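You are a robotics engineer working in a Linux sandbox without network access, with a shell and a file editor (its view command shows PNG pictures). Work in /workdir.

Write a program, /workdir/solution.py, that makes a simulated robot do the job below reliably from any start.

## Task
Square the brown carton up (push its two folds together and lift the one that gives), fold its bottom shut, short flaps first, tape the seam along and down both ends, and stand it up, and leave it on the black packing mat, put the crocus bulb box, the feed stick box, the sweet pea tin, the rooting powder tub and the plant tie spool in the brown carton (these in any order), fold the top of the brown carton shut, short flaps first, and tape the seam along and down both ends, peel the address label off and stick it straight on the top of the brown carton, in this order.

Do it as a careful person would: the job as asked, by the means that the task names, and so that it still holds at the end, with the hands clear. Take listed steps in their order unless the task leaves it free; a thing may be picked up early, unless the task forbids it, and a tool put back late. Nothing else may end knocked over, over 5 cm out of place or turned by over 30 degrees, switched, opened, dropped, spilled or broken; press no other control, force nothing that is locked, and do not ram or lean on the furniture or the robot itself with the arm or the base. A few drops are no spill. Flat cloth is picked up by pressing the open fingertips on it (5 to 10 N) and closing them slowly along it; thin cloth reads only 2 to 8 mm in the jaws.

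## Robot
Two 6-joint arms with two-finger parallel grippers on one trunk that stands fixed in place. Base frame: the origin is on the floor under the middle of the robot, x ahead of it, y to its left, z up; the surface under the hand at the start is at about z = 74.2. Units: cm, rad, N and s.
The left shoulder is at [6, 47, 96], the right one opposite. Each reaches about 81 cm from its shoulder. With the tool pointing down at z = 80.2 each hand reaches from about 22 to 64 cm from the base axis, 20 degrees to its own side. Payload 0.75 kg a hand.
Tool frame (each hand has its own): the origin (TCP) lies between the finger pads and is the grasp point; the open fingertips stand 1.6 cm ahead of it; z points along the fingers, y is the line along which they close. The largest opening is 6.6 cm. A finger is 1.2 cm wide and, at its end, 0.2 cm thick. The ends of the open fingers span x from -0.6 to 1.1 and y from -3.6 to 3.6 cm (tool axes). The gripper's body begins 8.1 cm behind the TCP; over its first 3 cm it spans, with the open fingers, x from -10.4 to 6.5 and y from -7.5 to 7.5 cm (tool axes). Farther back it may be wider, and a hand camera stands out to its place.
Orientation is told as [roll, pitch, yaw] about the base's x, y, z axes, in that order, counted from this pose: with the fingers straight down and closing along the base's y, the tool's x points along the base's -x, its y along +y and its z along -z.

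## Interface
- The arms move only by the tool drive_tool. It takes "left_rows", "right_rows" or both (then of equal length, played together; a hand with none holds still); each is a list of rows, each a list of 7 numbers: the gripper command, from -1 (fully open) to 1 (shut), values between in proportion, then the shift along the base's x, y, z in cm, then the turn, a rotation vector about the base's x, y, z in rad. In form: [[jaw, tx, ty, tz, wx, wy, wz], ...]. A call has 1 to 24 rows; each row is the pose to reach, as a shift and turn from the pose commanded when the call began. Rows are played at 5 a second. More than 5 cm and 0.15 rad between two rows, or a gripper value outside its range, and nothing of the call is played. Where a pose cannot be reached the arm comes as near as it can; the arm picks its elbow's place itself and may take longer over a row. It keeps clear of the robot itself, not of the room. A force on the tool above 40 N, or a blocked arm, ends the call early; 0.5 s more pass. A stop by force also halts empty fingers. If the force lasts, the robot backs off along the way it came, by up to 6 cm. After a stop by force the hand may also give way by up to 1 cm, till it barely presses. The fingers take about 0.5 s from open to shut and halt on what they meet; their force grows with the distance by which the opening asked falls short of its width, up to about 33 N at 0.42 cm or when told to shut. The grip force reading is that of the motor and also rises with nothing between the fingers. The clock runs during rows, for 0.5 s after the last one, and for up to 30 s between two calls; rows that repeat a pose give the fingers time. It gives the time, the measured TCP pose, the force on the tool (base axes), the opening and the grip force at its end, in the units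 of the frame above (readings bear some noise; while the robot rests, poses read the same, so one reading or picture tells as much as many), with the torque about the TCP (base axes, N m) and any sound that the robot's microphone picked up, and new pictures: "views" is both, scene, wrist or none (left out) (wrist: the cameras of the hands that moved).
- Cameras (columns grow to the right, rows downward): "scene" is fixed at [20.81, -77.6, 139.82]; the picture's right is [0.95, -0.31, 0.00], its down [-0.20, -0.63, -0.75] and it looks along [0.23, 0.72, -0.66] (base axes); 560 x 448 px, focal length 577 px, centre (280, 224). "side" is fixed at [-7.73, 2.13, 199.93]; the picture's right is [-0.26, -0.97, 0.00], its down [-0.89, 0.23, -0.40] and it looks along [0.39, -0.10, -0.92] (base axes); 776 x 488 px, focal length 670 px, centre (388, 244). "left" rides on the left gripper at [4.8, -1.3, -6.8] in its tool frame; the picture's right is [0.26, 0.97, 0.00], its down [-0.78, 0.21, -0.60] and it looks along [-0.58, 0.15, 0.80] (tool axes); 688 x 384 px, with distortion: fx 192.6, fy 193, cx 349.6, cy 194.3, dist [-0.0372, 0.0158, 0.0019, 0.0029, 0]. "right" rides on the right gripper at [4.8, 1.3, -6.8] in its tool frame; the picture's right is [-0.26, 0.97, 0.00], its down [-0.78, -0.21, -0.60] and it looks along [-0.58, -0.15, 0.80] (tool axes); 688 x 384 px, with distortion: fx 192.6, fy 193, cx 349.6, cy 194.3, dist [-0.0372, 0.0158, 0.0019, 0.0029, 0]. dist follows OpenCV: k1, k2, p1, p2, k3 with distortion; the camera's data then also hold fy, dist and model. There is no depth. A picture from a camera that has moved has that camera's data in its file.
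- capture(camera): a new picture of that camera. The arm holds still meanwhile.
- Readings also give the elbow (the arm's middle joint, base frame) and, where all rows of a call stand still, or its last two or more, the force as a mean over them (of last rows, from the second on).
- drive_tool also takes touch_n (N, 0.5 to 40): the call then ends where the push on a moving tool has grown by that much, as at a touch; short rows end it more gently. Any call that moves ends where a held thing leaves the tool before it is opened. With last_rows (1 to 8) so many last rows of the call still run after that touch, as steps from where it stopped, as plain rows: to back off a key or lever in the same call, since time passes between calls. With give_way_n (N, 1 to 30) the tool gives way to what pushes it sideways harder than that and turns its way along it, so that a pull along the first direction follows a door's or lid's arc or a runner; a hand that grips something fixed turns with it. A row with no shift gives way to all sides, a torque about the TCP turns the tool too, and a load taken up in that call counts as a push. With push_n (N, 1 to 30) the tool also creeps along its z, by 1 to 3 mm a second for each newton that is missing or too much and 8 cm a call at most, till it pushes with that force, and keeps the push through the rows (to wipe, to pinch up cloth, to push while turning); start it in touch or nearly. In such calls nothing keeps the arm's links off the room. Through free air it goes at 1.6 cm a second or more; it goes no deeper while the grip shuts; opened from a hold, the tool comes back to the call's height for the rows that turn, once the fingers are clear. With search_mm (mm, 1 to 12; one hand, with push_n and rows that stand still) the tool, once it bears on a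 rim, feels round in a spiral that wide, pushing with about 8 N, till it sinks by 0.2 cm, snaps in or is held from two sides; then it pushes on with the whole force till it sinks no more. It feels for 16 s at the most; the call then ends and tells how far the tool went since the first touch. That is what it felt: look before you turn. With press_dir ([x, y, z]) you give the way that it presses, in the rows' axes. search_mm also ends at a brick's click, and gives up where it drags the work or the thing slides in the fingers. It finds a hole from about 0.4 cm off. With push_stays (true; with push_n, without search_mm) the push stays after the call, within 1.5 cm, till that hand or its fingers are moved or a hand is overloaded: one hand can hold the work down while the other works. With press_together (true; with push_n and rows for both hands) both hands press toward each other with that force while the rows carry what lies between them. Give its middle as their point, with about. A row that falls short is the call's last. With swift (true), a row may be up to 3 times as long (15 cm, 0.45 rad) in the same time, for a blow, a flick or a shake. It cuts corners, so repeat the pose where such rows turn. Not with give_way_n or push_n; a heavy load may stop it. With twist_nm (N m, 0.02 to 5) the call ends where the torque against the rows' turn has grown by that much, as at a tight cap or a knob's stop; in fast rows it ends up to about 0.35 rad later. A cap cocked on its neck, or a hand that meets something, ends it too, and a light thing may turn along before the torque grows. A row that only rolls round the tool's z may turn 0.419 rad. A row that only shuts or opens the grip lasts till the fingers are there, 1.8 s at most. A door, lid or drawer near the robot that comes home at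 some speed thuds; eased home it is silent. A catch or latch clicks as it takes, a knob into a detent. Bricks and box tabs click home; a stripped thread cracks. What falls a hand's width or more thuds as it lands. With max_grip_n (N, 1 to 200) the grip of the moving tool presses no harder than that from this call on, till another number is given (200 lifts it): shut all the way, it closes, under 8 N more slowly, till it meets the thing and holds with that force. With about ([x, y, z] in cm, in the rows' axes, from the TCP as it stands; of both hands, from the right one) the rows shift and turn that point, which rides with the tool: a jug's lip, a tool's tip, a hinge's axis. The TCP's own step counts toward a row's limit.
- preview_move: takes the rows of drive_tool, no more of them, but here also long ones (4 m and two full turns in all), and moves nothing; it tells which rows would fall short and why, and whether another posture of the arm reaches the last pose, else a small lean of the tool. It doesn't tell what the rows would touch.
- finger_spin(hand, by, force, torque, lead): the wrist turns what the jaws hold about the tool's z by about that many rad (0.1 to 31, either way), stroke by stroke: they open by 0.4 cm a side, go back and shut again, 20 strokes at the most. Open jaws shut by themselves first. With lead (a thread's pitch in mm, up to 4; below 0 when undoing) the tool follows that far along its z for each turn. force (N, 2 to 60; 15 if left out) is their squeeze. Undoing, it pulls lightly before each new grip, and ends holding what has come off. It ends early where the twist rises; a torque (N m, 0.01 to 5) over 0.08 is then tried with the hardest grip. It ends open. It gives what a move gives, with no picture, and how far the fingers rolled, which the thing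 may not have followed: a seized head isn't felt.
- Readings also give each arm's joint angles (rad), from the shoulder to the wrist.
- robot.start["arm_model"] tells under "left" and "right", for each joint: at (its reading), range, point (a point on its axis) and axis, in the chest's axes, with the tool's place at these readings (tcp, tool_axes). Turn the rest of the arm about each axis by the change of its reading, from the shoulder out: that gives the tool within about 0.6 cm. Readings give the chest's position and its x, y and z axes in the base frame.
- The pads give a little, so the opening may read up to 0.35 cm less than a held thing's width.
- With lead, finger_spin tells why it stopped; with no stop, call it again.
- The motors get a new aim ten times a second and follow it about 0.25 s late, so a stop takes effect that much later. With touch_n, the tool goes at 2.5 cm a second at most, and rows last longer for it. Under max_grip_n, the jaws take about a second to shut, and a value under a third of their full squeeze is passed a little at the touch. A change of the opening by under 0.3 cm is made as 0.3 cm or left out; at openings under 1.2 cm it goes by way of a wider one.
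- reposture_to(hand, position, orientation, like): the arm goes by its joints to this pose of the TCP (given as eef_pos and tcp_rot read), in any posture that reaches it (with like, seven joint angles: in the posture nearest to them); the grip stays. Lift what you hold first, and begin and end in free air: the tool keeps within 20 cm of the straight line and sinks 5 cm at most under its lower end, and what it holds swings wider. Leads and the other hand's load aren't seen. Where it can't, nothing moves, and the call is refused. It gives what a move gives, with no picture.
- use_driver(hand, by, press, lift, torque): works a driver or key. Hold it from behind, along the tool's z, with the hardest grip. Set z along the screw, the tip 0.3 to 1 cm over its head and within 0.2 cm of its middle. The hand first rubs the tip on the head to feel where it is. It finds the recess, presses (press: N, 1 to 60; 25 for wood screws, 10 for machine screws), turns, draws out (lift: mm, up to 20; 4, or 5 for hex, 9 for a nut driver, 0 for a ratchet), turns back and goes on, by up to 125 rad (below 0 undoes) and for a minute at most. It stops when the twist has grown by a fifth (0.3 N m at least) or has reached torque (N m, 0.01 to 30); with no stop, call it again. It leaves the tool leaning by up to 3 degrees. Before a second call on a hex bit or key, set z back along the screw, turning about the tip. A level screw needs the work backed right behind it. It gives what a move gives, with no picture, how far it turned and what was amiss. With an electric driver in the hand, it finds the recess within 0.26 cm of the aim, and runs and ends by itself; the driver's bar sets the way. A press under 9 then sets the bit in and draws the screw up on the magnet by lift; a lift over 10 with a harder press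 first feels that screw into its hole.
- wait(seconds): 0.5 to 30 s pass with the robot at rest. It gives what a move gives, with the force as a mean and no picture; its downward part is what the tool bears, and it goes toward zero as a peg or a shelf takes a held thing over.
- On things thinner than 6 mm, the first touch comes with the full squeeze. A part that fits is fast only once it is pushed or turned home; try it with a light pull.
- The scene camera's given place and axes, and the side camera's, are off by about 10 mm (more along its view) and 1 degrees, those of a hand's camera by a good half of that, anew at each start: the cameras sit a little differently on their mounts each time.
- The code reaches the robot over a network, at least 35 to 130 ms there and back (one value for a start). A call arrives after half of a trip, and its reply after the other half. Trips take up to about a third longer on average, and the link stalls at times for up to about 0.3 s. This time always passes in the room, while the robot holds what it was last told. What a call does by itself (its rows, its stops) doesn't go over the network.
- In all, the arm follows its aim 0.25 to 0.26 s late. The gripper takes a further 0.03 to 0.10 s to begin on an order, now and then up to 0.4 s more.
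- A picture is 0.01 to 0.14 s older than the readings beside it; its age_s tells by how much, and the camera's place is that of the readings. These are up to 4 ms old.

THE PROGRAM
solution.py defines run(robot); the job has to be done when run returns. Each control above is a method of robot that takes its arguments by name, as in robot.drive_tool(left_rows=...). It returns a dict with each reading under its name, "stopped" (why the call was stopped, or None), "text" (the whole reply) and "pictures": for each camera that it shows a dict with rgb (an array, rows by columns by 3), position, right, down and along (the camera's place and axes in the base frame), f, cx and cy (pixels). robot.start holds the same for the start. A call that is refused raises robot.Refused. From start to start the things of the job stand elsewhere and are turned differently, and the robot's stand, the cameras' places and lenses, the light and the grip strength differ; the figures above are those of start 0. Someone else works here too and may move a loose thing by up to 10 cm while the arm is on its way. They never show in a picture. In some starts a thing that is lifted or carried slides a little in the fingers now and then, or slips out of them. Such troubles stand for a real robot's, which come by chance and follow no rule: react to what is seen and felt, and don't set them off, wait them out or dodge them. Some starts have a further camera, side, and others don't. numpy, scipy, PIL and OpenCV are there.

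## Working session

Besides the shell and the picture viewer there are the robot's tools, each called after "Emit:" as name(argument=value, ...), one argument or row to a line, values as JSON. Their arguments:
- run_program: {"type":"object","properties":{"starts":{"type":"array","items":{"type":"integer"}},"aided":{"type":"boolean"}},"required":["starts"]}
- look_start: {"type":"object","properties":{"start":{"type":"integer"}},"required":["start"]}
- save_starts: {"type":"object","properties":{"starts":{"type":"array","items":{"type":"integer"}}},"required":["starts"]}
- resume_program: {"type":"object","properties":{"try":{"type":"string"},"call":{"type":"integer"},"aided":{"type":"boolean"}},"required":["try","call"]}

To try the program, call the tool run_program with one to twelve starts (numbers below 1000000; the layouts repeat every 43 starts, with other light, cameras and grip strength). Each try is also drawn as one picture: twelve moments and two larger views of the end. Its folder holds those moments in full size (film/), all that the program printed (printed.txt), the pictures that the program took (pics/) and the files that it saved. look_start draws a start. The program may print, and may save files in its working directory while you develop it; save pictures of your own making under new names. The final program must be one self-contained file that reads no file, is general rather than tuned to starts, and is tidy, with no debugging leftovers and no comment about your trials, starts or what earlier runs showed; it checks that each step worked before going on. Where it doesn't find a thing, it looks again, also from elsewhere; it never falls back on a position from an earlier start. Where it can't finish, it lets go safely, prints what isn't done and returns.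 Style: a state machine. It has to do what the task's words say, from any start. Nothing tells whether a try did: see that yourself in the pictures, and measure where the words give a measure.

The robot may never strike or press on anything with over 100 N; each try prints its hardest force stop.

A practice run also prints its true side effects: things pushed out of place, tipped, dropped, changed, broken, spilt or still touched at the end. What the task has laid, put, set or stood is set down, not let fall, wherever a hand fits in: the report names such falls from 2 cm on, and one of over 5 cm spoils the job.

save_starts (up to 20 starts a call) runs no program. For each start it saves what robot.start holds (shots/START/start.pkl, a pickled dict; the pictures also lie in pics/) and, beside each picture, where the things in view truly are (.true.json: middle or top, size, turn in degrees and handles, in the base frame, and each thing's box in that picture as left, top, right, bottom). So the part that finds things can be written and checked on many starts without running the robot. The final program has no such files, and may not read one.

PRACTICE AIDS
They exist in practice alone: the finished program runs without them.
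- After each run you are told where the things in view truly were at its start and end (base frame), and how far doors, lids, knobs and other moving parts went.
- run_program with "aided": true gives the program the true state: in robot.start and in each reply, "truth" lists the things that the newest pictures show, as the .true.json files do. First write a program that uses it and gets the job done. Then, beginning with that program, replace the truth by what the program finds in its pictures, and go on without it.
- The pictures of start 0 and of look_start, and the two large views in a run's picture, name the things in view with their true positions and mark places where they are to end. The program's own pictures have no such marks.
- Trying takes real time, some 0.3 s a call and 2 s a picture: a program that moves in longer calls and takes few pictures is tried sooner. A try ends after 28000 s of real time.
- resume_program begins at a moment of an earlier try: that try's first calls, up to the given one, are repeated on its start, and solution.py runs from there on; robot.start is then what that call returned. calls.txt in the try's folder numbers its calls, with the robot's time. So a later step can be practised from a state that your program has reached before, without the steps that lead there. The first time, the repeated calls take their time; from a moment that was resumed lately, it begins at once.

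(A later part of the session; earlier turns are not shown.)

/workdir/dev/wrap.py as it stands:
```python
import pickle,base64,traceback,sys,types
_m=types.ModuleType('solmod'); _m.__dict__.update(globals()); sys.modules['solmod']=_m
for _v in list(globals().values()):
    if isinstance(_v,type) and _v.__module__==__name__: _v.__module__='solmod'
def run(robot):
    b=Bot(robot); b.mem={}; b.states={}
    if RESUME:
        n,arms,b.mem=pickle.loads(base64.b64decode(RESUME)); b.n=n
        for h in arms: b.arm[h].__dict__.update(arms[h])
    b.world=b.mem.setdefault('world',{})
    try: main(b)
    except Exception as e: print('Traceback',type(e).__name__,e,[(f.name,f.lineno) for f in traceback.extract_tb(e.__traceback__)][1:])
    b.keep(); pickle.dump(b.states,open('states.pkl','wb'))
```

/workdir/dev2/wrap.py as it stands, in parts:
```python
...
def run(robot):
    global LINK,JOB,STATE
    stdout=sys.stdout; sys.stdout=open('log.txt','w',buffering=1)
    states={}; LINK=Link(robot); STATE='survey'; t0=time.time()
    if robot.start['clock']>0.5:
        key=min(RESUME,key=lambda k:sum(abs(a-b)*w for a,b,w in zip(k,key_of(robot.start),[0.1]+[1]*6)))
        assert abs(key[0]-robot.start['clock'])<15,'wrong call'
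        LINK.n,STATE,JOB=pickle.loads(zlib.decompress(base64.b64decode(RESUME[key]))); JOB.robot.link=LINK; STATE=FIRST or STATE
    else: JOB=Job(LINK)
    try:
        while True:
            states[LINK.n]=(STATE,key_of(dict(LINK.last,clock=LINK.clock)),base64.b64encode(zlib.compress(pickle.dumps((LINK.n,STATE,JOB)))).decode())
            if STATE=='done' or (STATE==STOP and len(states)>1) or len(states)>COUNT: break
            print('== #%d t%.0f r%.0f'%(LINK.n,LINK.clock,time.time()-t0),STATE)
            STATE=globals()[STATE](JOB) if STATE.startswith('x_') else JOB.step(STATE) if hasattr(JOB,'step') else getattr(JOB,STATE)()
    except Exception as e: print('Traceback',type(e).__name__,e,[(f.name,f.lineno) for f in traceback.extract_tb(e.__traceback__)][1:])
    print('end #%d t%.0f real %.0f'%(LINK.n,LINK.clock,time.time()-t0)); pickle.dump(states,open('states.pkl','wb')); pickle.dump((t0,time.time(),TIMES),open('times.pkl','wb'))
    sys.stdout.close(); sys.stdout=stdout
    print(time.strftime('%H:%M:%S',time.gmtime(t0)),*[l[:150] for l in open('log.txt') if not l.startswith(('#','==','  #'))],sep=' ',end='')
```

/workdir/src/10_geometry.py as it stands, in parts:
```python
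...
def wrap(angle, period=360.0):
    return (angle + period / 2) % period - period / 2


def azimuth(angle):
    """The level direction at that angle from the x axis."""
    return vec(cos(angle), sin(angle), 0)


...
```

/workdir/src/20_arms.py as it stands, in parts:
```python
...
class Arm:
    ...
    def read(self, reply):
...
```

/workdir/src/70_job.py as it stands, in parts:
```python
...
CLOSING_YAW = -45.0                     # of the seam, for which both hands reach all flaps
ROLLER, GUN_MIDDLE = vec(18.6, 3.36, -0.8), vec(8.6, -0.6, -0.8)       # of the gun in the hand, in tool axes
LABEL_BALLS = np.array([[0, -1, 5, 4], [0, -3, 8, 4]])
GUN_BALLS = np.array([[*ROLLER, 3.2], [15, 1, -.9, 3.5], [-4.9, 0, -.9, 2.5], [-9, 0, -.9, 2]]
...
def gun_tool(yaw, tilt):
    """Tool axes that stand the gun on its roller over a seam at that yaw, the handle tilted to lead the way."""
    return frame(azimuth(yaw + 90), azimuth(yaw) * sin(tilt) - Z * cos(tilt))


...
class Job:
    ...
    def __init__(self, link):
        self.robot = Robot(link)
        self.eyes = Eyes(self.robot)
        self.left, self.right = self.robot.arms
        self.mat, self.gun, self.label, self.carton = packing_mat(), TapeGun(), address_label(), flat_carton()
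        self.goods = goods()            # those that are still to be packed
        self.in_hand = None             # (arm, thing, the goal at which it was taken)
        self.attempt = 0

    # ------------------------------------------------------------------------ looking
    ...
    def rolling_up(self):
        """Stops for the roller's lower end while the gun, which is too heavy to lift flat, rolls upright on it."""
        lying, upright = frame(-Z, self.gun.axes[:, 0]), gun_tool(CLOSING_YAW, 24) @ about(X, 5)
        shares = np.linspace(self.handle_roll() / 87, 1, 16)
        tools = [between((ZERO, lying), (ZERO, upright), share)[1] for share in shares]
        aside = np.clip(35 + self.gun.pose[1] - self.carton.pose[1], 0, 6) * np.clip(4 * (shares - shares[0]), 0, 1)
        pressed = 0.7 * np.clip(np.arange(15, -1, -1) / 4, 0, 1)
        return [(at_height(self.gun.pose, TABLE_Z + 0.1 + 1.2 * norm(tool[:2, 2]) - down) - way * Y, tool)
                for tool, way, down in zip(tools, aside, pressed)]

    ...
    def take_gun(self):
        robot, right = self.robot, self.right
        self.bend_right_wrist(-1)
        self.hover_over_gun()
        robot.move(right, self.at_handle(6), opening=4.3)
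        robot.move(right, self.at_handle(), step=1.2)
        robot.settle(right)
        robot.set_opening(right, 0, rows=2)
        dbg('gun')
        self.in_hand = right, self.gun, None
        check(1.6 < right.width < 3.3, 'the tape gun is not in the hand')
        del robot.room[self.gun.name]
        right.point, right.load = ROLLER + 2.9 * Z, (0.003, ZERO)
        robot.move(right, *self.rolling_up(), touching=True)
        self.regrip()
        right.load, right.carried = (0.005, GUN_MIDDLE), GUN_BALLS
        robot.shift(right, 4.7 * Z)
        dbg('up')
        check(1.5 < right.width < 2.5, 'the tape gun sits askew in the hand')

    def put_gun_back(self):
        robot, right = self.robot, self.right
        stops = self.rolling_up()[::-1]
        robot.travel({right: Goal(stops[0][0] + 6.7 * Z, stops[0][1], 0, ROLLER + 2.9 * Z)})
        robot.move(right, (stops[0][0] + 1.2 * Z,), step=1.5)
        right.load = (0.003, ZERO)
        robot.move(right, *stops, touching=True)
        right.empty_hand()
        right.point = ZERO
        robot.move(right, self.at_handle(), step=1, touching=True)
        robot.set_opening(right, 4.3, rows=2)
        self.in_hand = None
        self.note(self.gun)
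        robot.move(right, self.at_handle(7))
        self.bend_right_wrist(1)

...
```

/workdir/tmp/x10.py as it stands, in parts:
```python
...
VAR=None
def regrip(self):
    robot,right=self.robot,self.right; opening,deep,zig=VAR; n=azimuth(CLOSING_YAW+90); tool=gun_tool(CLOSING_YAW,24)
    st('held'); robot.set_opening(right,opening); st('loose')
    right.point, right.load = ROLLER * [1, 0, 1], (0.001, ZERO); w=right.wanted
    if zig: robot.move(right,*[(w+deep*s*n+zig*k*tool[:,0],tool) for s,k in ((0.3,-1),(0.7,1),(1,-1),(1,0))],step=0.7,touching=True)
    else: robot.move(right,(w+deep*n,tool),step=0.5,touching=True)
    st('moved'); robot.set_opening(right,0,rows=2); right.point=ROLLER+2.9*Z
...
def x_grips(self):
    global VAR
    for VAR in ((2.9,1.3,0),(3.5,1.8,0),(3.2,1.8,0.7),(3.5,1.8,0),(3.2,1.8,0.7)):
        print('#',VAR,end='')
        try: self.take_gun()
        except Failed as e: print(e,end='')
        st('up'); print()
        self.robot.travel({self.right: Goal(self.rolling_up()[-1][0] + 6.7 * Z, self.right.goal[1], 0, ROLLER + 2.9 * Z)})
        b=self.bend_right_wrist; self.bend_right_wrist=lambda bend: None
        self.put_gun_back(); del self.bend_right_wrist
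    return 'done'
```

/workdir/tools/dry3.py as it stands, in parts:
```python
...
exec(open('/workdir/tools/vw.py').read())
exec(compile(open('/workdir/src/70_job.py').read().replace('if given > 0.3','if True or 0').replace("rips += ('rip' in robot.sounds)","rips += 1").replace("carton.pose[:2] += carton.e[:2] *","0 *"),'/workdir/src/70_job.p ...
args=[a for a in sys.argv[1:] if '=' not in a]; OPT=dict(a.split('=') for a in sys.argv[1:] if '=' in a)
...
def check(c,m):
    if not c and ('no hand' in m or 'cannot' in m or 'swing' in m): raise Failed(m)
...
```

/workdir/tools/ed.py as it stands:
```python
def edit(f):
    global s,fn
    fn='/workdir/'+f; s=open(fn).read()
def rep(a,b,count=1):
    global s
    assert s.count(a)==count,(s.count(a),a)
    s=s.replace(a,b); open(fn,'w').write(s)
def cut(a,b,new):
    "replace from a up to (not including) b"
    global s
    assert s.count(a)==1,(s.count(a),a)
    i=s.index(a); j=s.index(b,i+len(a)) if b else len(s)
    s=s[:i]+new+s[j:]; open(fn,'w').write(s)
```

Emit:
resume_program(
  try="172_start64",
  call=585,
  aided=true,
)

```text
start 64: the program ran to its end; ended at 1164 s after 121 calls; force stops 0; side effects: none; picture: runs/188_start64/film.png
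truly, at the start (base frame, cm): brown carton middle [38.5, 0.5, 74.4], turned -90.0 degrees; black packing mat top [38.5, -7.0, 74.2], turned 90.0 degrees; crocus bulb box middle [33.4, 27.2, 76.0], turned -89.0 degrees; brown carton inside top [34.0, 0.5, 82.0], turned -90.0 degrees; feed stick box middle [42.5, 24.8, 75.2], turned -70.0 degrees; sweet pea tin middle [54.4, 19.2, 75.1], turned -37.0 degrees; rooting powder tub middle [56.6, 27.4, 76.0], turned -85.0 degrees; plant tie spool middle [56.5, 3.4, 76.0], turned 29.0 degrees; address label middle [61.5, -17.0, 81.5], turned -90.0 degrees; brown carton back bottom flap middle [29.6, -14.5, 75.3], turned to 0.0 degrees (shut 90.0, open 0.0); brown carton back wall middle [38.5, -14.5, 75.3], turned to 178.0 degrees (shut 90.0, open 0.0); brown carton left wall middle [38.5, 4.0, 75.0], turned to 2.0 degrees (shut 90.0, open 0.0); brown carton left bottom flap middle [30.0, 4.0, 75.0], turned to 0.0 degrees (shut 90.0, open 0.0); brown carton left top flap middle [47.0, 4.0, 75.0], turned to 0.0 degrees (shut 90.0, open 0.0); brown carton front bottom flap middle [29.6, 0.5, 74.4], turned to 0.0 degrees (shut 90.0, open 0.0); brown carton back top flap middle [47.4, -14.5, 75.3], turned to 0.0 degrees (shut 90.0, open 0.0)
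truly, at the end (base frame, cm): brown carton middle [32.6, -15.4, 79.4], turned 132.0 degrees; crocus bulb box middle [35.5, -12.3, 76.9], turned 133.0 degrees; brown carton inside top [38.3, -10.2, 75.0], turned 132.0 degrees; feed stick box middle [40.8, -7.6, 76.1], turned 131.0 degrees; sweet pea tin middle [40.1, -7.4, 78.4], turned 134.0 degrees; rooting powder tub middle [36.0, -12.0, 80.9], turned 78.0 degrees; plant tie spool middle [40.6, -7.5, 81.5], turned -142.0 degrees; address label middle [61.5, -17.0, 81.5], turned -90.0 degrees; red tape gun middle [47.8, -34.1, 76.9], turned 11.0 degrees; brown carton back top flap middle [45.3, -3.1, 87.5], turned to -38.1 degrees (shut 90.0, open 0.0); brown carton left wall middle [45.5, -18.3, 79.4], turned to 87.4 degrees (shut 90.0, open 0.0); brown carton right top flap middle [33.3, -4.4, 83.9], turned to 92.6 degrees (shut 90.0, open 0.0); brown carton left top flap middle [42.9, -15.6, 83.8], turned to 95.1 degrees (shut 90.0, open 0.0); brown carton front top flap middle [30.8, -16.9, 87.5], turned to -37.4 degrees (shut 90.0, open 0.0); brown carton left bottom flap middle [42.9, -15.6, 74.8], turned to 89.8 degrees (shut 90.0, open 0.0); brown carton right wall middle [30.6, -1.7, 79.4], turned to 87.4 degrees (shut 90.0, open 0.0)
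truly, parts that move: brown carton back bottom flap turns from 90 (shut) to 0 (open) degrees: 0 at the start, 0 to 0 on the way, 0 at the end; brown carton back wall turns from 90 (shut) to 0 (open) degrees: 178 at the start, 92.6 to 178 on the way, 92.6 at the end; brown carton left wall turns from 90 (shut) to 0 (open) degrees: 2 at the start, 2 to 87.4 on the way, 87.4 at the end; brown carton left bottom flap turns from 90 (shut) to 0 (open) degrees: 0 at the start, 0 to 89.8 on the way, 89.8 at the end; brown carton left top flap turns from 90 (shut) to 0 (open) degrees: 0 at the start, 0 to 95.1 on the way, 95.1 at the end; brown carton front bottom flap turns from 90 (shut) to 0 (open) degrees: 0 at the start, 0 to 90.1 on the way, 90.1 at the end; brown carton back top flap turns from 90 (shut) to 0 (open) degrees: 0 at the start, -38.1 to 0 on the way, -38.1 at the end; brown carton front top flap turns from 90 (shut) to 0 (open) degrees: -37.4 at the start, -37.4 to -37.4 on the way, -37.4 at the end
14:47:05 | held x-4.3 z-1.3 lean-2 tilt26 w2.08| loose x-4.4 z-0.9 lean-1 tilt26 w2.88| moved x-4.5 z-0.8 lean3 tilt28 w2.88| up x-4.5 z-0.8 lean2 tilt25 w2.17 | held x-4.5 z-1.0 lean0 tilt26 w2.17| loose x-4.4 z-0.8 lean2 tilt28 w3.46| moved x-4.7 z-0.3 lean7 tilt29 w3.46| up x-4.5 z-0.3 lean8 tilt25 w2.17
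 | held x-4.3 z-1.0 lean-0 tilt26 w2.08| loose x-4.4 z-1.3 lean-1 tilt28 w3.19| moved x-4.1 z-1.7 lean3 tilt32 w3.19| up x-4.1 z-1.9 lean3 tilt25 w1.84 | held x-4.3 z-1.2 lean-0 tilt26 w2.08| loose x-4.5 z-0.4 lean2 tilt29 w3.48| moved x-4.8 z-0.3 lean6 tilt29 w3.49| up x-4.6 z-0.8 lean2 tilt25 w2.17
 | held x-4.3 z-1.2 lean-0 tilt26 w2.08| loose x-4.4 z-0.8 lean0 tilt27 w3.19| moved x-4.5 z-0.8 lean5 tilt29 w3.19| up x-0.2 z-1.8 lean0 tilt25 w2.35
 end #706 t1164 real 111
```

```bash
cd /workdir; for r in runs/187* runs/188*; do sed 's/#[0-9]* see tape gun//' $r/log.txt | cut -c1-250; done
```

```text
== #161 t264 r0 x_grips
# (2.9, 1.3, 0) [ 62.  -50.7   4.1] q1.7 moved 0.0 None
| held x-4.6 z-0.5 lean-2 tilt25 w2.11| loose x-4.6 z-0.1 lean-1 tilt24 w2.91| moved x-4.6 z-1.3 lean-1 tilt24 w2.91| up x-4.5 z-1.3 lean-0 tilt24 w1.86
# (3.5, 1.8, 0) [ 61.8 -51.8   2.3] q1.6 moved 1.1 None
| held x-4.6 z-0.5 lean-2 tilt25 w2.08| loose x-4.6 z-0.4 lean-2 tilt27 w3.50| moved x-4.9 z-0.2 lean2 tilt28 w3.50| up x-4.8 z-0.1 lean2 tilt25 w2.11
# (3.2, 1.8, 0.7) [ 61.8 -51.3   3. ] q1.7 moved 0.4 None
| held x-4.6 z-0.6 lean-3 tilt26 w2.11| loose x-4.6 z-0.6 lean-3 tilt28 w3.22| moved x-4.5 z-1.1 lean0 tilt28 w3.22| up x-4.4 z-1.2 lean0 tilt24 w1.83
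# (3.5, 1.8, 0) [ 61.7 -51.6   2.1] q1.7 moved 0.2 None
| held x-4.6 z-0.4 lean-2 tilt26 w2.11| loose x-4.7 z-0.3 lean-2 tilt26 w3.50| moved x-4.8 z0.1 lean3 tilt28 w3.50| up x-4.7 z-0.0 lean3 tilt24 w2.17
# (3.2, 1.8, 0.7) [ 61.9 -51.4   2. ] q1.7 moved 0.2 None
| held x-4.6 z-0.5 lean-2 tilt25 w2.08| loose x-4.7 z-0.2 lean-1 tilt27 w3.19| moved x-4.7 z-1.1 lean1 tilt27 w3.19| up x-4.6 z-1.1 lean2 tilt23 w1.86
end #282 t448 real 102
== #585 t973 r0 x_grips
# (2.9, 1.3, 0) [ 57.2 -40.    5.9] q1.7 moved 0.2 None
| held x-4.3 z-1.3 lean-2 tilt26 w2.08| loose x-4.4 z-0.9 lean-1 tilt26 w2.88| moved x-4.5 z-0.8 lean3 tilt28 w2.88| up x-4.5 z-0.8 lean2 tilt25 w2.17
# (3.5, 1.8, 0) [ 57.5 -38.8   8.9] q1.7 moved 1.2 None
| held x-4.5 z-1.0 lean0 tilt26 w2.17| loose x-4.4 z-0.8 lean2 tilt28 w3.46| moved x-4.7 z-0.3 lean7 tilt29 w3.46| up x-4.5 z-0.3 lean8 tilt25 w2.17
# (3.2, 1.8, 0.7) [ 57.8 -37.8  10.1] q1.7 moved 1.1 None
| held x-4.3 z-1.0 lean-0 tilt26 w2.08| loose x-4.4 z-1.3 lean-1 tilt28 w3.19| moved x-4.1 z-1.7 lean3 tilt32 w3.19| up x-4.1 z-1.9 lean3 tilt25 w1.84
# (3.5, 1.8, 0) [ 58.1 -37.6  11.4] q1.7 moved 0.3 None
| held x-4.3 z-1.2 lean-0 tilt26 w2.08| loose x-4.5 z-0.4 lean2 tilt29 w3.48| moved x-4.8 z-0.3 lean6 tilt29 w3.49| up x-4.6 z-0.8 lean2 tilt25 w2.17
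# (3.2, 1.8, 0.7) [ 58.3 -36.9  12. ] q1.7 moved 0.7 None
| held x-4.3 z-1.2 lean-0 tilt26 w2.08| loose x-4.4 z-0.8 lean0 tilt27 w3.19| moved x-4.5 z-0.8 lean5 tilt29 w3.19| up x-0.2 z-1.8 lean0 tilt25 w2.35
end #706 t1164 real 111
```

```bash
cd /workdir; ls runs/188_start64/pics/*right.png | tail -12 | tr '\n' ' '; tail -22 runs/188_start64/calls.txt | tr '\n' ';'; python3 -c "
import cv2,numpy as np,glob
fs=sorted(glob.glob('runs/188_start64/pics/*right.png'))
fs=[fs[k] for k in (-6,-4,-2,-1)]
ims=[cv2.imread(f)[:, 100:600] for f in fs]
cv2.imwrite('tmp/a.png',np.vstack([np.hstack(ims[:2]),np.hstack(ims[2:])]))"
```

```text
runs/188_start64/pics/702_right.png runs/188_start64/pics/705_right.png runs/188_start64/pics/716_right.png runs/188_start64/pics/723_right.png runs/188_start64/pics/725_right.png runs/188_start64/pics/727_right.png runs/188_start64/pics/730_right.png runs/188_start64/pics/740_right.png runs/188_start64/pics/747_right.png runs/188_start64/pics/749_right.png runs/188_start64/pics/751_right.png runs/188_start64/pics/754_right.png 685 1129.1 s capture;686 1130.9 s drive_tool;687 1132.5 s drive_tool;688 1133.7 s drive_tool;689 1139.1 s drive_tool;690 1141.5 s drive_tool;691 1141.6 s capture;692 1142.6 s drive_tool;693 1142.7 s capture;694 1145.5 s drive_tool;695 1145.6 s capture;696 1146.8 s drive_tool;697 1147.9 s drive_tool;698 1148.0 s capture;699 1149.3 s drive_tool;700 1150.5 s drive_tool;701 1151.9 s drive_tool;702 1157.4 s drive_tool;703 1159.4 s drive_tool;704 1160.8 s drive_tool;705 1162.8 s drive_tool;706 1164.0 s drive_tool;
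```

View /workdir/tmp/a.png

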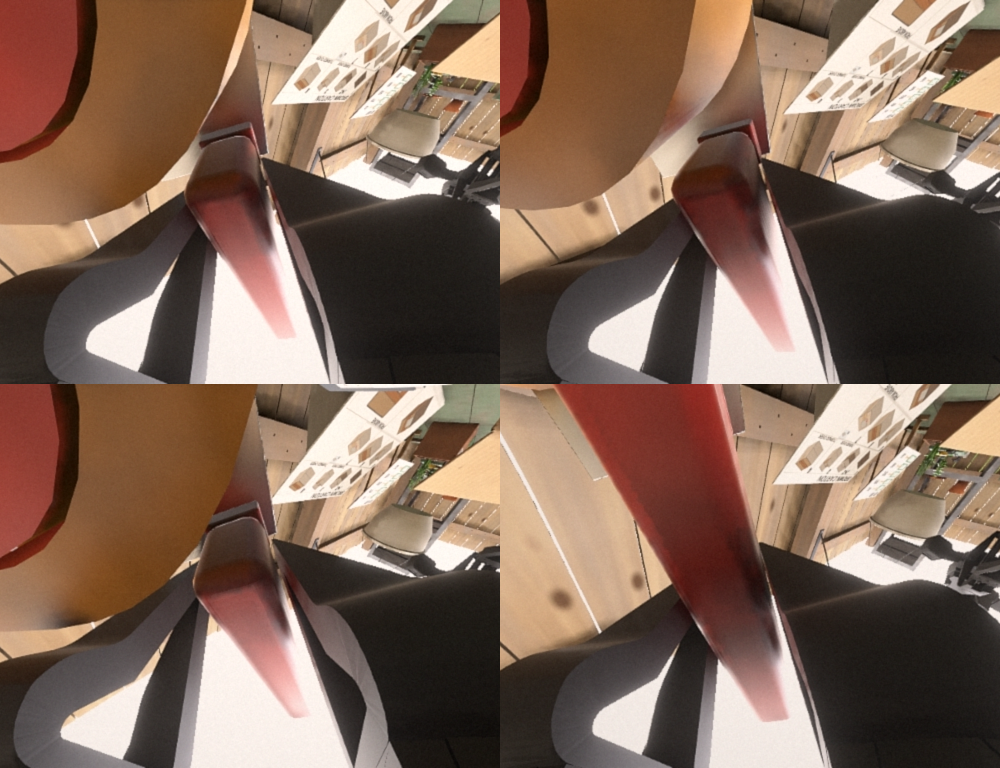

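```bash
cd /workdir; cat > tmp/e.py <<'EOF'
exec(open('tools/ed.py').read()); edit('src/70_job.py')
rep("gun_tool(CLOSING_YAW, 24)","gun_tool(CLOSING_YAW, BALANCED)",2)
rep("LABEL_BALLS =","BALANCED = 20                           # the tilt at which the gun stands on its roller by itself\nLABEL_BALLS =")
rep("check(1.5 < right.width < 2.5, 'the tape gun sits askew in the hand')","check(1.5 < right.width < 2.28, 'the tape gun has slid in the hand')")
rep("self.in_hand = right, self.gun, None\n","self.in_hand = right, self.gun, None\n        self.gun_home = self.gun.pose if self.gun_home is None else self.gun_home\n")
rep("        stops = self.rolling_up()[::-1]\n","        self.gun.pose = self.gun_home\n        stops = self.rolling_up()[::-1]\n")
rep("        self.attempt = 0\n","        self.gun_home = None            # where the gun lay when it was first taken\n        self.attempt = 0\n")
edit('dev2/wrap.py')
rep("JOB.robot.link=LINK;","JOB.robot.link=LINK; vars(JOB).setdefault('gun_home',None);")
edit('tmp/x10.py')
rep("opening,deep,zig=VAR; n=azimuth(CLOSING_YAW+90); tool=gun_tool(CLOSING_YAW,24)","opening,deep,zig,_=VAR; n=azimuth(CLOSING_YAW+90); tool=gun_tool(CLOSING_YAW,BALANCED)")
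rep("    global VAR\n","    global VAR,BALANCED\n")
rep("((2.9,1.3,0),(3.5,1.8,0),(3.2,1.8,0.7),(3.5,1.8,0),(3.2,1.8,0.7)):","((2.8,1.4,0,21),(2.8,1.4,0,19),(2.8,1.4,0.6,21),(2.8,1.4,0,17),(2.8,1.4,0.6,19)):\n        BALANCED=VAR[3]")
EOF
python3 tmp/e.py; ./mk -r 172 'seal:*' FIRST=x_grips SIDE=1 QUIET=1 tmp/x10.py >/dev/null
```

```text
(no output)
```

Emit:
resume_program(
  try="172_start57",
  call=161,
  aided=true,
)

```text
start 57: the program ran to its end; ended at 451 s after 123 calls; force stops 0; side effects: none; picture: runs/189_start57/film.png
truly, at the start (base frame, cm): brown carton middle [43.5, -9.5, 74.4], turned -90.0 degrees; black packing mat top [43.5, -17.0, 74.2], turned 90.0 degrees; crocus bulb box middle [32.5, 18.8, 76.0], turned -115.0 degrees; brown carton inside top [39.0, -9.5, 82.0], turned -90.0 degrees; feed stick box middle [45.0, 12.5, 75.2], turned -87.0 degrees; sweet pea tin middle [53.0, 8.1, 75.2], turned -117.0 degrees; rooting powder tub middle [64.0, -10.7, 76.0], turned -69.0 degrees; plant tie spool middle [61.9, 14.8, 76.0], turned -19.0 degrees; address label middle [66.5, -27.0, 81.5], turned -90.0 degrees; brown carton left bottom flap middle [35.0, -6.0, 75.0], turned to 0.0 degrees (shut 90.0, open 0.0); brown carton left wall middle [43.5, -6.0, 75.0], turned to 2.0 degrees (shut 90.0, open 0.0); brown carton front bottom flap middle [34.6, -9.5, 74.4], turned to 0.0 degrees (shut 90.0, open 0.0); brown carton back bottom flap middle [34.6, -24.5, 75.3], turned to 0.0 degrees (shut 90.0, open 0.0); brown carton back wall middle [43.5, -24.5, 75.3], turned to 178.0 degrees (shut 90.0, open 0.0); brown carton right bottom flap middle [35.0, -28.0, 74.6], turned to -0.0 degrees (shut 90.0, open 0.0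); brown carton left top flap middle [52.0, -6.0, 75.0], turned to 0.0 degrees (shut 90.0, open 0.0)
truly, at the end (base frame, cm): brown carton middle [45.3, -5.3, 86.8], turned 137.0 degrees; black packing mat top [43.5, -17.0, 74.2], turned 90.0 degrees; crocus bulb box middle [33.7, 29.2, 76.0], turned -32.0 degrees; brown carton inside top [40.1, -10.9, 91.3], turned 137.0 degrees; feed stick box middle [45.0, 12.5, 75.2], turned -87.0 degrees; sweet pea tin middle [53.0, 8.1, 75.2], turned -117.0 degrees; rooting powder tub middle [55.1, 19.7, 76.0], turned -6.0 degrees; plant tie spool middle [61.9, 14.8, 76.0], turned -19.0 degrees; address label middle [66.5, -27.0, 81.5], turned -90.0 degrees; red tape gun middle [47.8, -46.3, 76.9], turned 5.0 degrees; brown carton front bottom flap middle [45.3, -5.3, 95.7], turned to 0.3 degrees (shut 90.0, open 0.0); brown carton right bottom flap middle [34.3, -5.8, 91.2], turned to 94.2 degrees (shut 90.0, open 0.0); brown carton right wall middle [31.6, -3.1, 86.8], turned to 87.4 degrees (shut 90.0, open 0.0); brown carton back bottom flap middle [34.4, -16.2, 95.7], turned to -1.4 degrees (shut 90.0, open 0.0); brown carton left bottom flap middle [45.4, -15.6, 91.4], turned to 91.7 degrees (shut 90.0, open 0.0); brown carton left wall middle [48.1, -18.3, 86.8], turned to 87.4 degrees (shut 90.0, open 0.0)
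truly, parts that move: brown carton left bottom flap turns from 90 (shut) to 0 (open) degrees: 0 at the start, 0 to 91.7 on the way, 91.7 at the end; brown carton left wall turns from 90 (shut) to 0 (open) degrees: 2 at the start, 2 to 87.4 on the way, 87.4 at the end; brown carton front bottom flap turns from 90 (shut) to 0 (open) degrees: 0 at the start, 0 to 0.3 on the way, 0.3 at the end; brown carton back bottom flap turns from 90 (shut) to 0 (open) degrees: 0 at the start, -1.4 to 0 on the way, -1.4 at the end; brown carton back wall turns from 90 (shut) to 0 (open) degrees: 178 at the start, 92.6 to 178 on the way, 92.6 at the end; brown carton right bottom flap turns from 90 (shut) to 0 (open) degrees: -0 at the start, -0 to 94.2 on the way, 94.2 at the end; brown carton left top flap turns from 90 (shut) to 0 (open) degrees: 0 at the start, 0 to 0 on the way, 0 at the end; brown carton right wall turns from 90 (shut) to 0 (open) degrees: 87.4 at the start, 87.4 to 87.4 on the way, 87.4 at the end
14:51:10 | held x-4.6 z-0.4 lean-2 tilt23 w2.11| loose x-4.6 z0.3 lean-1 tilt22 w2.79| moved x-4.7 z-1.1 lean-0 tilt22 w2.79| up x-4.3 z-1.6 lean-5 tilt20 w1.8 | held x-4.5 z-0.4 lean-2 tilt20 w2.11| loose x-4.6 z0.1 lean-1 tilt18 w2.79| moved x-4.8 z0.1 lean2 tilt19 w2.79| up x-4.7 z0.1 lean3 tilt19 w2.17
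 | held x-4.6 z-0.4 lean-2 tilt22 w2.11| loose x-4.5 z-0.1 lean-1 tilt21 w2.79| moved x-4.7 z-1.0 lean-0 tilt22 w2.79| up x-4.5 z-1.1 lean-0 tilt21 w1. | held x-4.6 z-0.4 lean-2 tilt18 w2.11| loose x-3.8 z0.3 lean1 tilt-8 w3.04| moved x-3.9 z0.3 lean2 tilt-6 w3.01the tape gun has slid in the hand| up  | held x-4.6 z-0.4 lean-2 tilt20 w2.11| loose x-4.6 z-0.2 lean-1 tilt20 w2.79| moved x-4.7 z-0.9 lean0 tilt20 w2.79| up x-4.6 z-1.0 lean1 tilt19 w1.86 end #284 t451 real 109
```

Emit:
resume_program(
  try="172_start64",
  call=585,
  aided=true,
)

```text
start 64: the program ran to its end; ended at 1165 s after 124 calls; force stops 0; side effects: none; picture: runs/190_start64/film.png
truly, at the start (base frame, cm): brown carton middle [38.5, 0.5, 74.4], turned -90.0 degrees; black packing mat top [38.5, -7.0, 74.2], turned 90.0 degrees; crocus bulb box middle [33.4, 27.2, 76.0], turned -89.0 degrees; brown carton inside top [34.0, 0.5, 82.0], turned -90.0 degrees; feed stick box middle [42.5, 24.8, 75.2], turned -70.0 degrees; sweet pea tin middle [54.4, 19.2, 75.1], turned -37.0 degrees; rooting powder tub middle [56.6, 27.4, 76.0], turned -85.0 degrees; plant tie spool middle [56.5, 3.4, 76.0], turned 29.0 degrees; address label middle [61.5, -17.0, 81.5], turned -90.0 degrees; brown carton back bottom flap middle [29.6, -14.5, 75.3], turned to 0.0 degrees (shut 90.0, open 0.0); brown carton back wall middle [38.5, -14.5, 75.3], turned to 178.0 degrees (shut 90.0, open 0.0); brown carton left wall middle [38.5, 4.0, 75.0], turned to 2.0 degrees (shut 90.0, open 0.0); brown carton left bottom flap middle [30.0, 4.0, 75.0], turned to 0.0 degrees (shut 90.0, open 0.0); brown carton left top flap middle [47.0, 4.0, 75.0], turned to 0.0 degrees (shut 90.0, open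 0.0); brown carton front bottom flap middle [29.6, 0.5, 74.4], turned to 0.0 degrees (shut 90.0, open 0.0); brown carton back top flap middle [47.4, -14.5, 75.3], turned to 0.0 degrees (shut 90.0, open 0.0)
truly, at the end (base frame, cm): brown carton middle [32.6, -15.4, 79.4], turned 132.0 degrees; crocus bulb box middle [35.5, -12.3, 76.9], turned 133.0 degrees; brown carton inside top [38.3, -10.2, 75.0], turned 132.0 degrees; feed stick box middle [40.8, -7.6, 76.1], turned 131.0 degrees; sweet pea tin middle [40.1, -7.4, 78.4], turned 134.0 degrees; rooting powder tub middle [36.0, -12.0, 80.9], turned 78.0 degrees; plant tie spool middle [40.6, -7.5, 81.5], turned -142.0 degrees; address label middle [61.5, -17.0, 81.5], turned -90.0 degrees; red tape gun middle [42.9, -36.3, 76.9], turned 6.0 degrees; brown carton back top flap middle [45.3, -3.1, 87.5], turned to -38.1 degrees (shut 90.0, open 0.0); brown carton right top flap middle [33.3, -4.4, 83.9], turned to 92.6 degrees (shut 90.0, open 0.0); brown carton left wall middle [45.5, -18.3, 79.4], turned to 87.4 degrees (shut 90.0, open 0.0); brown carton left top flap middle [42.9, -15.6, 83.8], turned to 95.1 degrees (shut 90.0, open 0.0); brown carton front top flap middle [30.8, -16.9, 87.5], turned to -37.4 degrees (shut 90.0, open 0.0); brown carton right wall middle [30.6, -1.7, 79.4], turned to 87.4 degrees (shut 90.0, open 0.0); brown carton left bottom flap middle [42.9, -15.6, 74.8], turned to 89.8 degrees (shut 90.0, open 0.0)
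truly, parts that move: brown carton back bottom flap turns from 90 (shut) to 0 (open) degrees: 0 at the start, 0 to 0 on the way, 0 at the end; brown carton back wall turns from 90 (shut) to 0 (open) degrees: 178 at the start, 92.6 to 178 on the way, 92.6 at the end; brown carton left wall turns from 90 (shut) to 0 (open) degrees: 2 at the start, 2 to 87.4 on the way, 87.4 at the end; brown carton left bottom flap turns from 90 (shut) to 0 (open) degrees: 0 at the start, 0 to 89.8 on the way, 89.8 at the end; brown carton left top flap turns from 90 (shut) to 0 (open) degrees: 0 at the start, 0 to 95.1 on the way, 95.1 at the end; brown carton front bottom flap turns from 90 (shut) to 0 (open) degrees: 0 at the start, 0 to 90.1 on the way, 90.1 at the end; brown carton back top flap turns from 90 (shut) to 0 (open) degrees: 0 at the start, -38.1 to 0 on the way, -38.1 at the end; brown carton front top flap turns from 90 (shut) to 0 (open) degrees: -37.4 at the start, -37.4 to -37.4 on the way, -37.4 at the end
14:53:23 | held x-4.3 z-1.2 lean-1 tilt23 w2.08| loose x-4.4 z-1.1 lean-1 tilt23 w2.79| moved x-4.5 z-0.8 lean3 tilt23 w2.79| up x-4.5 z-1.1 lean0 tilt23 w2.11 | held x-4.3 z-1.4 lean-1 tilt22 w2.06| loose x-4.4 z-1.0 lean-0 tilt20 w2.85| moved x-4.7 z-0.8 lean3 tilt21 w2.85| up x-4.7 z-0.9 lean2 tilt20 w2.17 | held x-4.4 z-1.2 lean0 tilt24 w2.08| loose x-4.3 z-1.3 lean-0 tilt23 w2.77| moved x-4.5 z-1.8 lean1 tilt22 w2.79| up x-4.3 z-1.9 lean0 tilt22 w1.84
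 | held x-4.5 z-1.1 lean0 tilt20 w2.08| loose x-4.5 z-1.3 lean-1 tilt19 w2.79| moved x-4.6 z-1.0 lean3 tilt18 w2.79| up x-4.6 z-1.1 lean3 tilt18 w2.11
 | held x-4.4 z-1.3 lean-1 tilt22 w2.08| loose x-4.5 z-1.0 lean-0 tilt21 w2.79| moved x-4.5 z-1.5 lean2 tilt21 w2.79| up x-3.9 z-2.5 lean-7 tilt19 w1.9 end #709 t1165 real 119
```

```bash
cd /workdir; for r in runs/189* runs/190*; do sed 's/#[0-9]* see tape gun//' $r/log.txt | cut -c1-250; done
```

```text
== #161 t264 r0 x_grips
# (2.8, 1.4, 0, 21) [ 61.9 -50.7   4.1] q1.7 moved 0.0 None
| held x-4.6 z-0.4 lean-2 tilt23 w2.11| loose x-4.6 z0.3 lean-1 tilt22 w2.79| moved x-4.7 z-1.1 lean-0 tilt22 w2.79| up x-4.3 z-1.6 lean-5 tilt20 w1.86
# (2.8, 1.4, 0, 19) [ 61.9 -51.5   2.7] q1.6 moved 0.7 None
| held x-4.5 z-0.4 lean-2 tilt20 w2.11| loose x-4.6 z0.1 lean-1 tilt18 w2.79| moved x-4.8 z0.1 lean2 tilt19 w2.79| up x-4.7 z0.1 lean3 tilt19 w2.17
# (2.8, 1.4, 0.6, 21) [ 62.1 -50.2   4.4] q1.7 moved 0.6 None
| held x-4.6 z-0.4 lean-2 tilt22 w2.11| loose x-4.5 z-0.1 lean-1 tilt21 w2.79| moved x-4.7 z-1.0 lean-0 tilt22 w2.79| up x-4.5 z-1.1 lean-0 tilt21 w1.86
# (2.8, 1.4, 0, 17) [ 61.9 -51.2   3.8] q1.7 moved 0.5 None
| held x-4.6 z-0.4 lean-2 tilt18 w2.11| loose x-3.8 z0.3 lean1 tilt-8 w3.04| moved x-3.9 z0.3 lean2 tilt-6 w3.01the tape gun has slid in the hand| up x-3.6 z-0.4 lean-8 tilt11 w2.33
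# (2.8, 1.4, 0.6, 19) [ 62.9 -50.    4.4] q1.6 moved 1.2 None
| held x-4.6 z-0.4 lean-2 tilt20 w2.11| loose x-4.6 z-0.2 lean-1 tilt20 w2.79| moved x-4.7 z-0.9 lean0 tilt20 w2.79| up x-4.6 z-1.0 lean1 tilt19 w1.86
end #284 t451 real 109
== #585 t973 r0 x_grips
# (2.8, 1.4, 0, 21) [ 57.1 -40.    5.9] q1.7 moved 0.2 None
| held x-4.3 z-1.2 lean-1 tilt23 w2.08| loose x-4.4 z-1.1 lean-1 tilt23 w2.79| moved x-4.5 z-0.8 lean3 tilt23 w2.79| up x-4.5 z-1.1 lean0 tilt23 w2.11
# (2.8, 1.4, 0, 19) [ 57.4 -39.5   7.3] q1.7 moved 0.6 None
| held x-4.3 z-1.4 lean-1 tilt22 w2.06| loose x-4.4 z-1.0 lean-0 tilt20 w2.85| moved x-4.7 z-0.8 lean3 tilt21 w2.85| up x-4.7 z-0.9 lean2 tilt20 w2.17
# (2.8, 1.4, 0.6, 21) [ 57.4 -39.1   7.6] q1.7 moved 1.0 None
| held x-4.4 z-1.2 lean0 tilt24 w2.08| loose x-4.3 z-1.3 lean-0 tilt23 w2.77| moved x-4.5 z-1.8 lean1 tilt22 w2.79| up x-4.3 z-1.9 lean0 tilt22 w1.84
# (2.8, 1.4, 0, 17) [ 57.3 -40.1   6. ] q1.7 moved 0.2 None
| held x-4.5 z-1.1 lean0 tilt20 w2.08| loose x-4.5 z-1.3 lean-1 tilt19 w2.79| moved x-4.6 z-1.0 lean3 tilt18 w2.79| up x-4.6 z-1.1 lean3 tilt18 w2.11
# (2.8, 1.4, 0.6, 19) [ 57.3 -40.5   5.9] q1.7 moved 0.5 None
| held x-4.4 z-1.3 lean-1 tilt22 w2.08| loose x-4.5 z-1.0 lean-0 tilt21 w2.79| moved x-4.5 z-1.5 lean2 tilt21 w2.79| up x-3.9 z-2.5 lean-7 tilt19 w1.93
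end #709 t1165 real 119
```

```bash
cd /workdir; cat tools/ld.py; cat src/30_routes.py | sed -n 1,100p; grep -n "RANGE\|def margin" -A3 src/10_geometry.py | head -40
```

```text
import sys,glob,pickle,zlib,base64,types
src=''.join(open(f).read() for f in sorted(glob.glob('/workdir/src/*.py')))
m=types.ModuleType('solmod'); sys.modules['solmod']=m; exec(src,m.__dict__); globals().update({k:v for k,v in m.__dict__.items() if not k.startswith('__')})
np.set_printoptions(suppress=True,linewidth=200,precision=1)
def jobs(run,state):
    for r in sorted(glob.glob('/workdir/runs/%s*'%run)):
        S=pickle.load(open(r+'/states.pkl','rb'))
        for n,v in S.items():
            if v[0]==state: yield r.split('/')[-1],n,pickle.loads(zlib.decompress(base64.b64decode(v[2])))[2]
# ---------------------------------------------------------------------------- routes

BODY_BALLS = np.array([[x, y, -9.8, 1.8] for x in (-2, 2) for y in (-5.9, -3, 0, 3, 5.9)]
                      + [[-5.3, 0, -11.5, 2.6], [-8, 1, -11, 2.6], [-8, -1, -11, 2.6], [4.6, 0, -8.6, 2.1],
                         [0, 0, -13, 3.2], [0, 0, -16.5, 3.2], [0, 0, -20, 3.6]])
CUBE = np.array([[x, y, z] for x in (-.5, .5) for y in (-.5, .5) for z in (-.5, .5)])
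FINGER_BALLS = np.array([[0, .2, 1, .7], [-.1, .55, -.8, 1.1], [-.3, 1, -3.2, 1.7], [-.5, 1.4, -6.2, 2.2]])


class Solid:
    """A box or cylinder to keep clear of."""

    def __init__(self, centre, size, axes=np.eye(3), round=False):
        self.centre, self.half, self.axes, self.round = vec(*centre), vec(*size) / 2, axes, round

    def corners(self, spare=0.0):
        return self.centre + (2 * CUBE * (self.half + spare)) @ self.axes.T

    def distance(self, points):
        p = np.abs((points - self.centre) @ self.axes)
        d = p - self.half
        if self.round:
            d = np.stack([np.hypot(p[..., 0], p[..., 1]) - self.half[0], d[..., 2]], -1)
        return np.linalg.norm(np.maximum(d, 0), axis=-1) + np.minimum(d.max(-1), 0)


class Solids(list):
    def distance(self, points):
        return np.min([solid.distance(points) for solid in self], 0)


def hand_balls(opening):
    """Balls (x, y, z, radius) that cover the hand, in tool axes."""
    finger = FINGER_BALLS + [0, opening / 2, 0, 0]
    return np.vstack([finger, finger * [1, -1, 1, 1], BODY_BALLS])


def arm_balls(linkage, q, hand):
    """Balls that cover the hand and the arm at joint angles q."""
    p, tool, _, (shoulder, _, elbow, wrist, _, _) = linkage.chain(q)
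    shares = np.linspace(0, 1, 7)[1:, None]
    links = np.vstack([wrist + (elbow - wrist) * shares, elbow + (shoulder - elbow) * shares[:4]])
    return np.vstack([np.c_[p + hand[:, :3] @ tool.T, hand[:, 3]], np.c_[links, np.full(len(links), 3.6)]])


def ball_gap(a, b):
    """The least distance between the balls a, or each set of them, and the balls b."""
    return (np.linalg.norm(a[..., None, :3] - b[:, :3], axis=-1) - a[..., 3:] - b[:, 3]).min((-2, -1))


class Planner:
    """Finds a way for one arm between solids and past the other arm."""

    def __init__(self, linkage, hand, solids, other_arm):
        self.linkage, self.hand, self.solids, self.other_arm = linkage, hand, solids, other_arm
        self.ends, self.gap, self.slope = [], 0.0, 0.0

    def clearance(self, way):
        """For each posture, its distance from each solid and, last, from the other arm."""
        balls = np.array([arm_balls(self.linkage, q, self.hand) for q in way])
        gaps = [(solid.distance(balls[..., :3]) - balls[..., 3]).min(1) for solid in self.solids]
        return np.array(gaps + [ball_gap(balls, self.other_arm) - 1.0]).T

    def is_clear(self, way):
        """A way must keep the gap, but may close in on something as it nears an end that lies close to it."""
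        if way is None:
            return False
        places = np.array([self.linkage.forward(q)[0] for q in way])
        needs = [gaps + self.slope * np.linalg.norm(places - place, axis=1)[:, None] for place, gaps in self.ends]
        return (self.clearance(way) > np.minimum(self.gap, np.min(needs, 0))).all()

    def straight(self, start, end):
        a, b, way = self.linkage.forward(start), self.linkage.forward(end), [start]
        count = int(max(norm(b[0] - a[0]) / 2, norm(rotvec_of(b[1] @ a[1].T)) / 0.08)) + 1
        for share in np.arange(1, count + 1) / count:
            q = self.linkage.inverse(*between(a, b, share), way[-1])
            if margin(q) < 0.04 or q[4] * np.sign(start[4]) < 0.2 or np.abs(q - way[-1]).max() > 0.25:
                return None
            way.append(q)
        return np.array(way) if np.abs(way[-1] - end).max() < 0.01 else None

    def leg(self, start, end):
        """A clear way that is straight for the hand or else for the joints, or None."""
        way = self.straight(start, end)
        if self.is_clear(way):
            return way
        way = np.linspace(start, end, int(np.abs((end - start) * [1, 1, 1, .5, .6, .4]).max() / 0.05) + 2)
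        return way if self.is_clear(way) else None

    def route(self, start, end):
        """Postures from start to end, with ample room if there is such a way."""
        self.ends = [(self.linkage.forward(q)[0], self.clearance([q])[0] - 0.15) for q in (start, end)]
        check(self.ends[1][1][-1] > -1.5, 'the other arm is in the way')
        for self.gap, self.slope, attempts in ((4, 0.3, 60), (2.5, 0.15, 120), (1.5, 0, 800)):
            way = self.arch(start, end)
            way = self.search(start, end, attempts) if way is None else way
            if way is not None:
                return way
        raise Unreachable('an arm finds no way')

104:JOINT_RANGE = np.array([[-3.054, 3.054], [-1.815, 1.222], [0.035, 3.107],
105-                        [-3.054, 3.054], [-1.833, 2.199], [-3.054, 3.054]])
106-TIP = vec(0, 0, 1.6)                    # between the fingertips, in tool axes
107-FULL_WIDTH = 6.6
--
165:def margin(q):
166-    """How far the joints are from the ends of their ranges."""
167:    return -1.0 if q is None else min((q - JOINT_RANGE[:, 0]).min(), (JOINT_RANGE[:, 1] - q).min())
168-
169-
```

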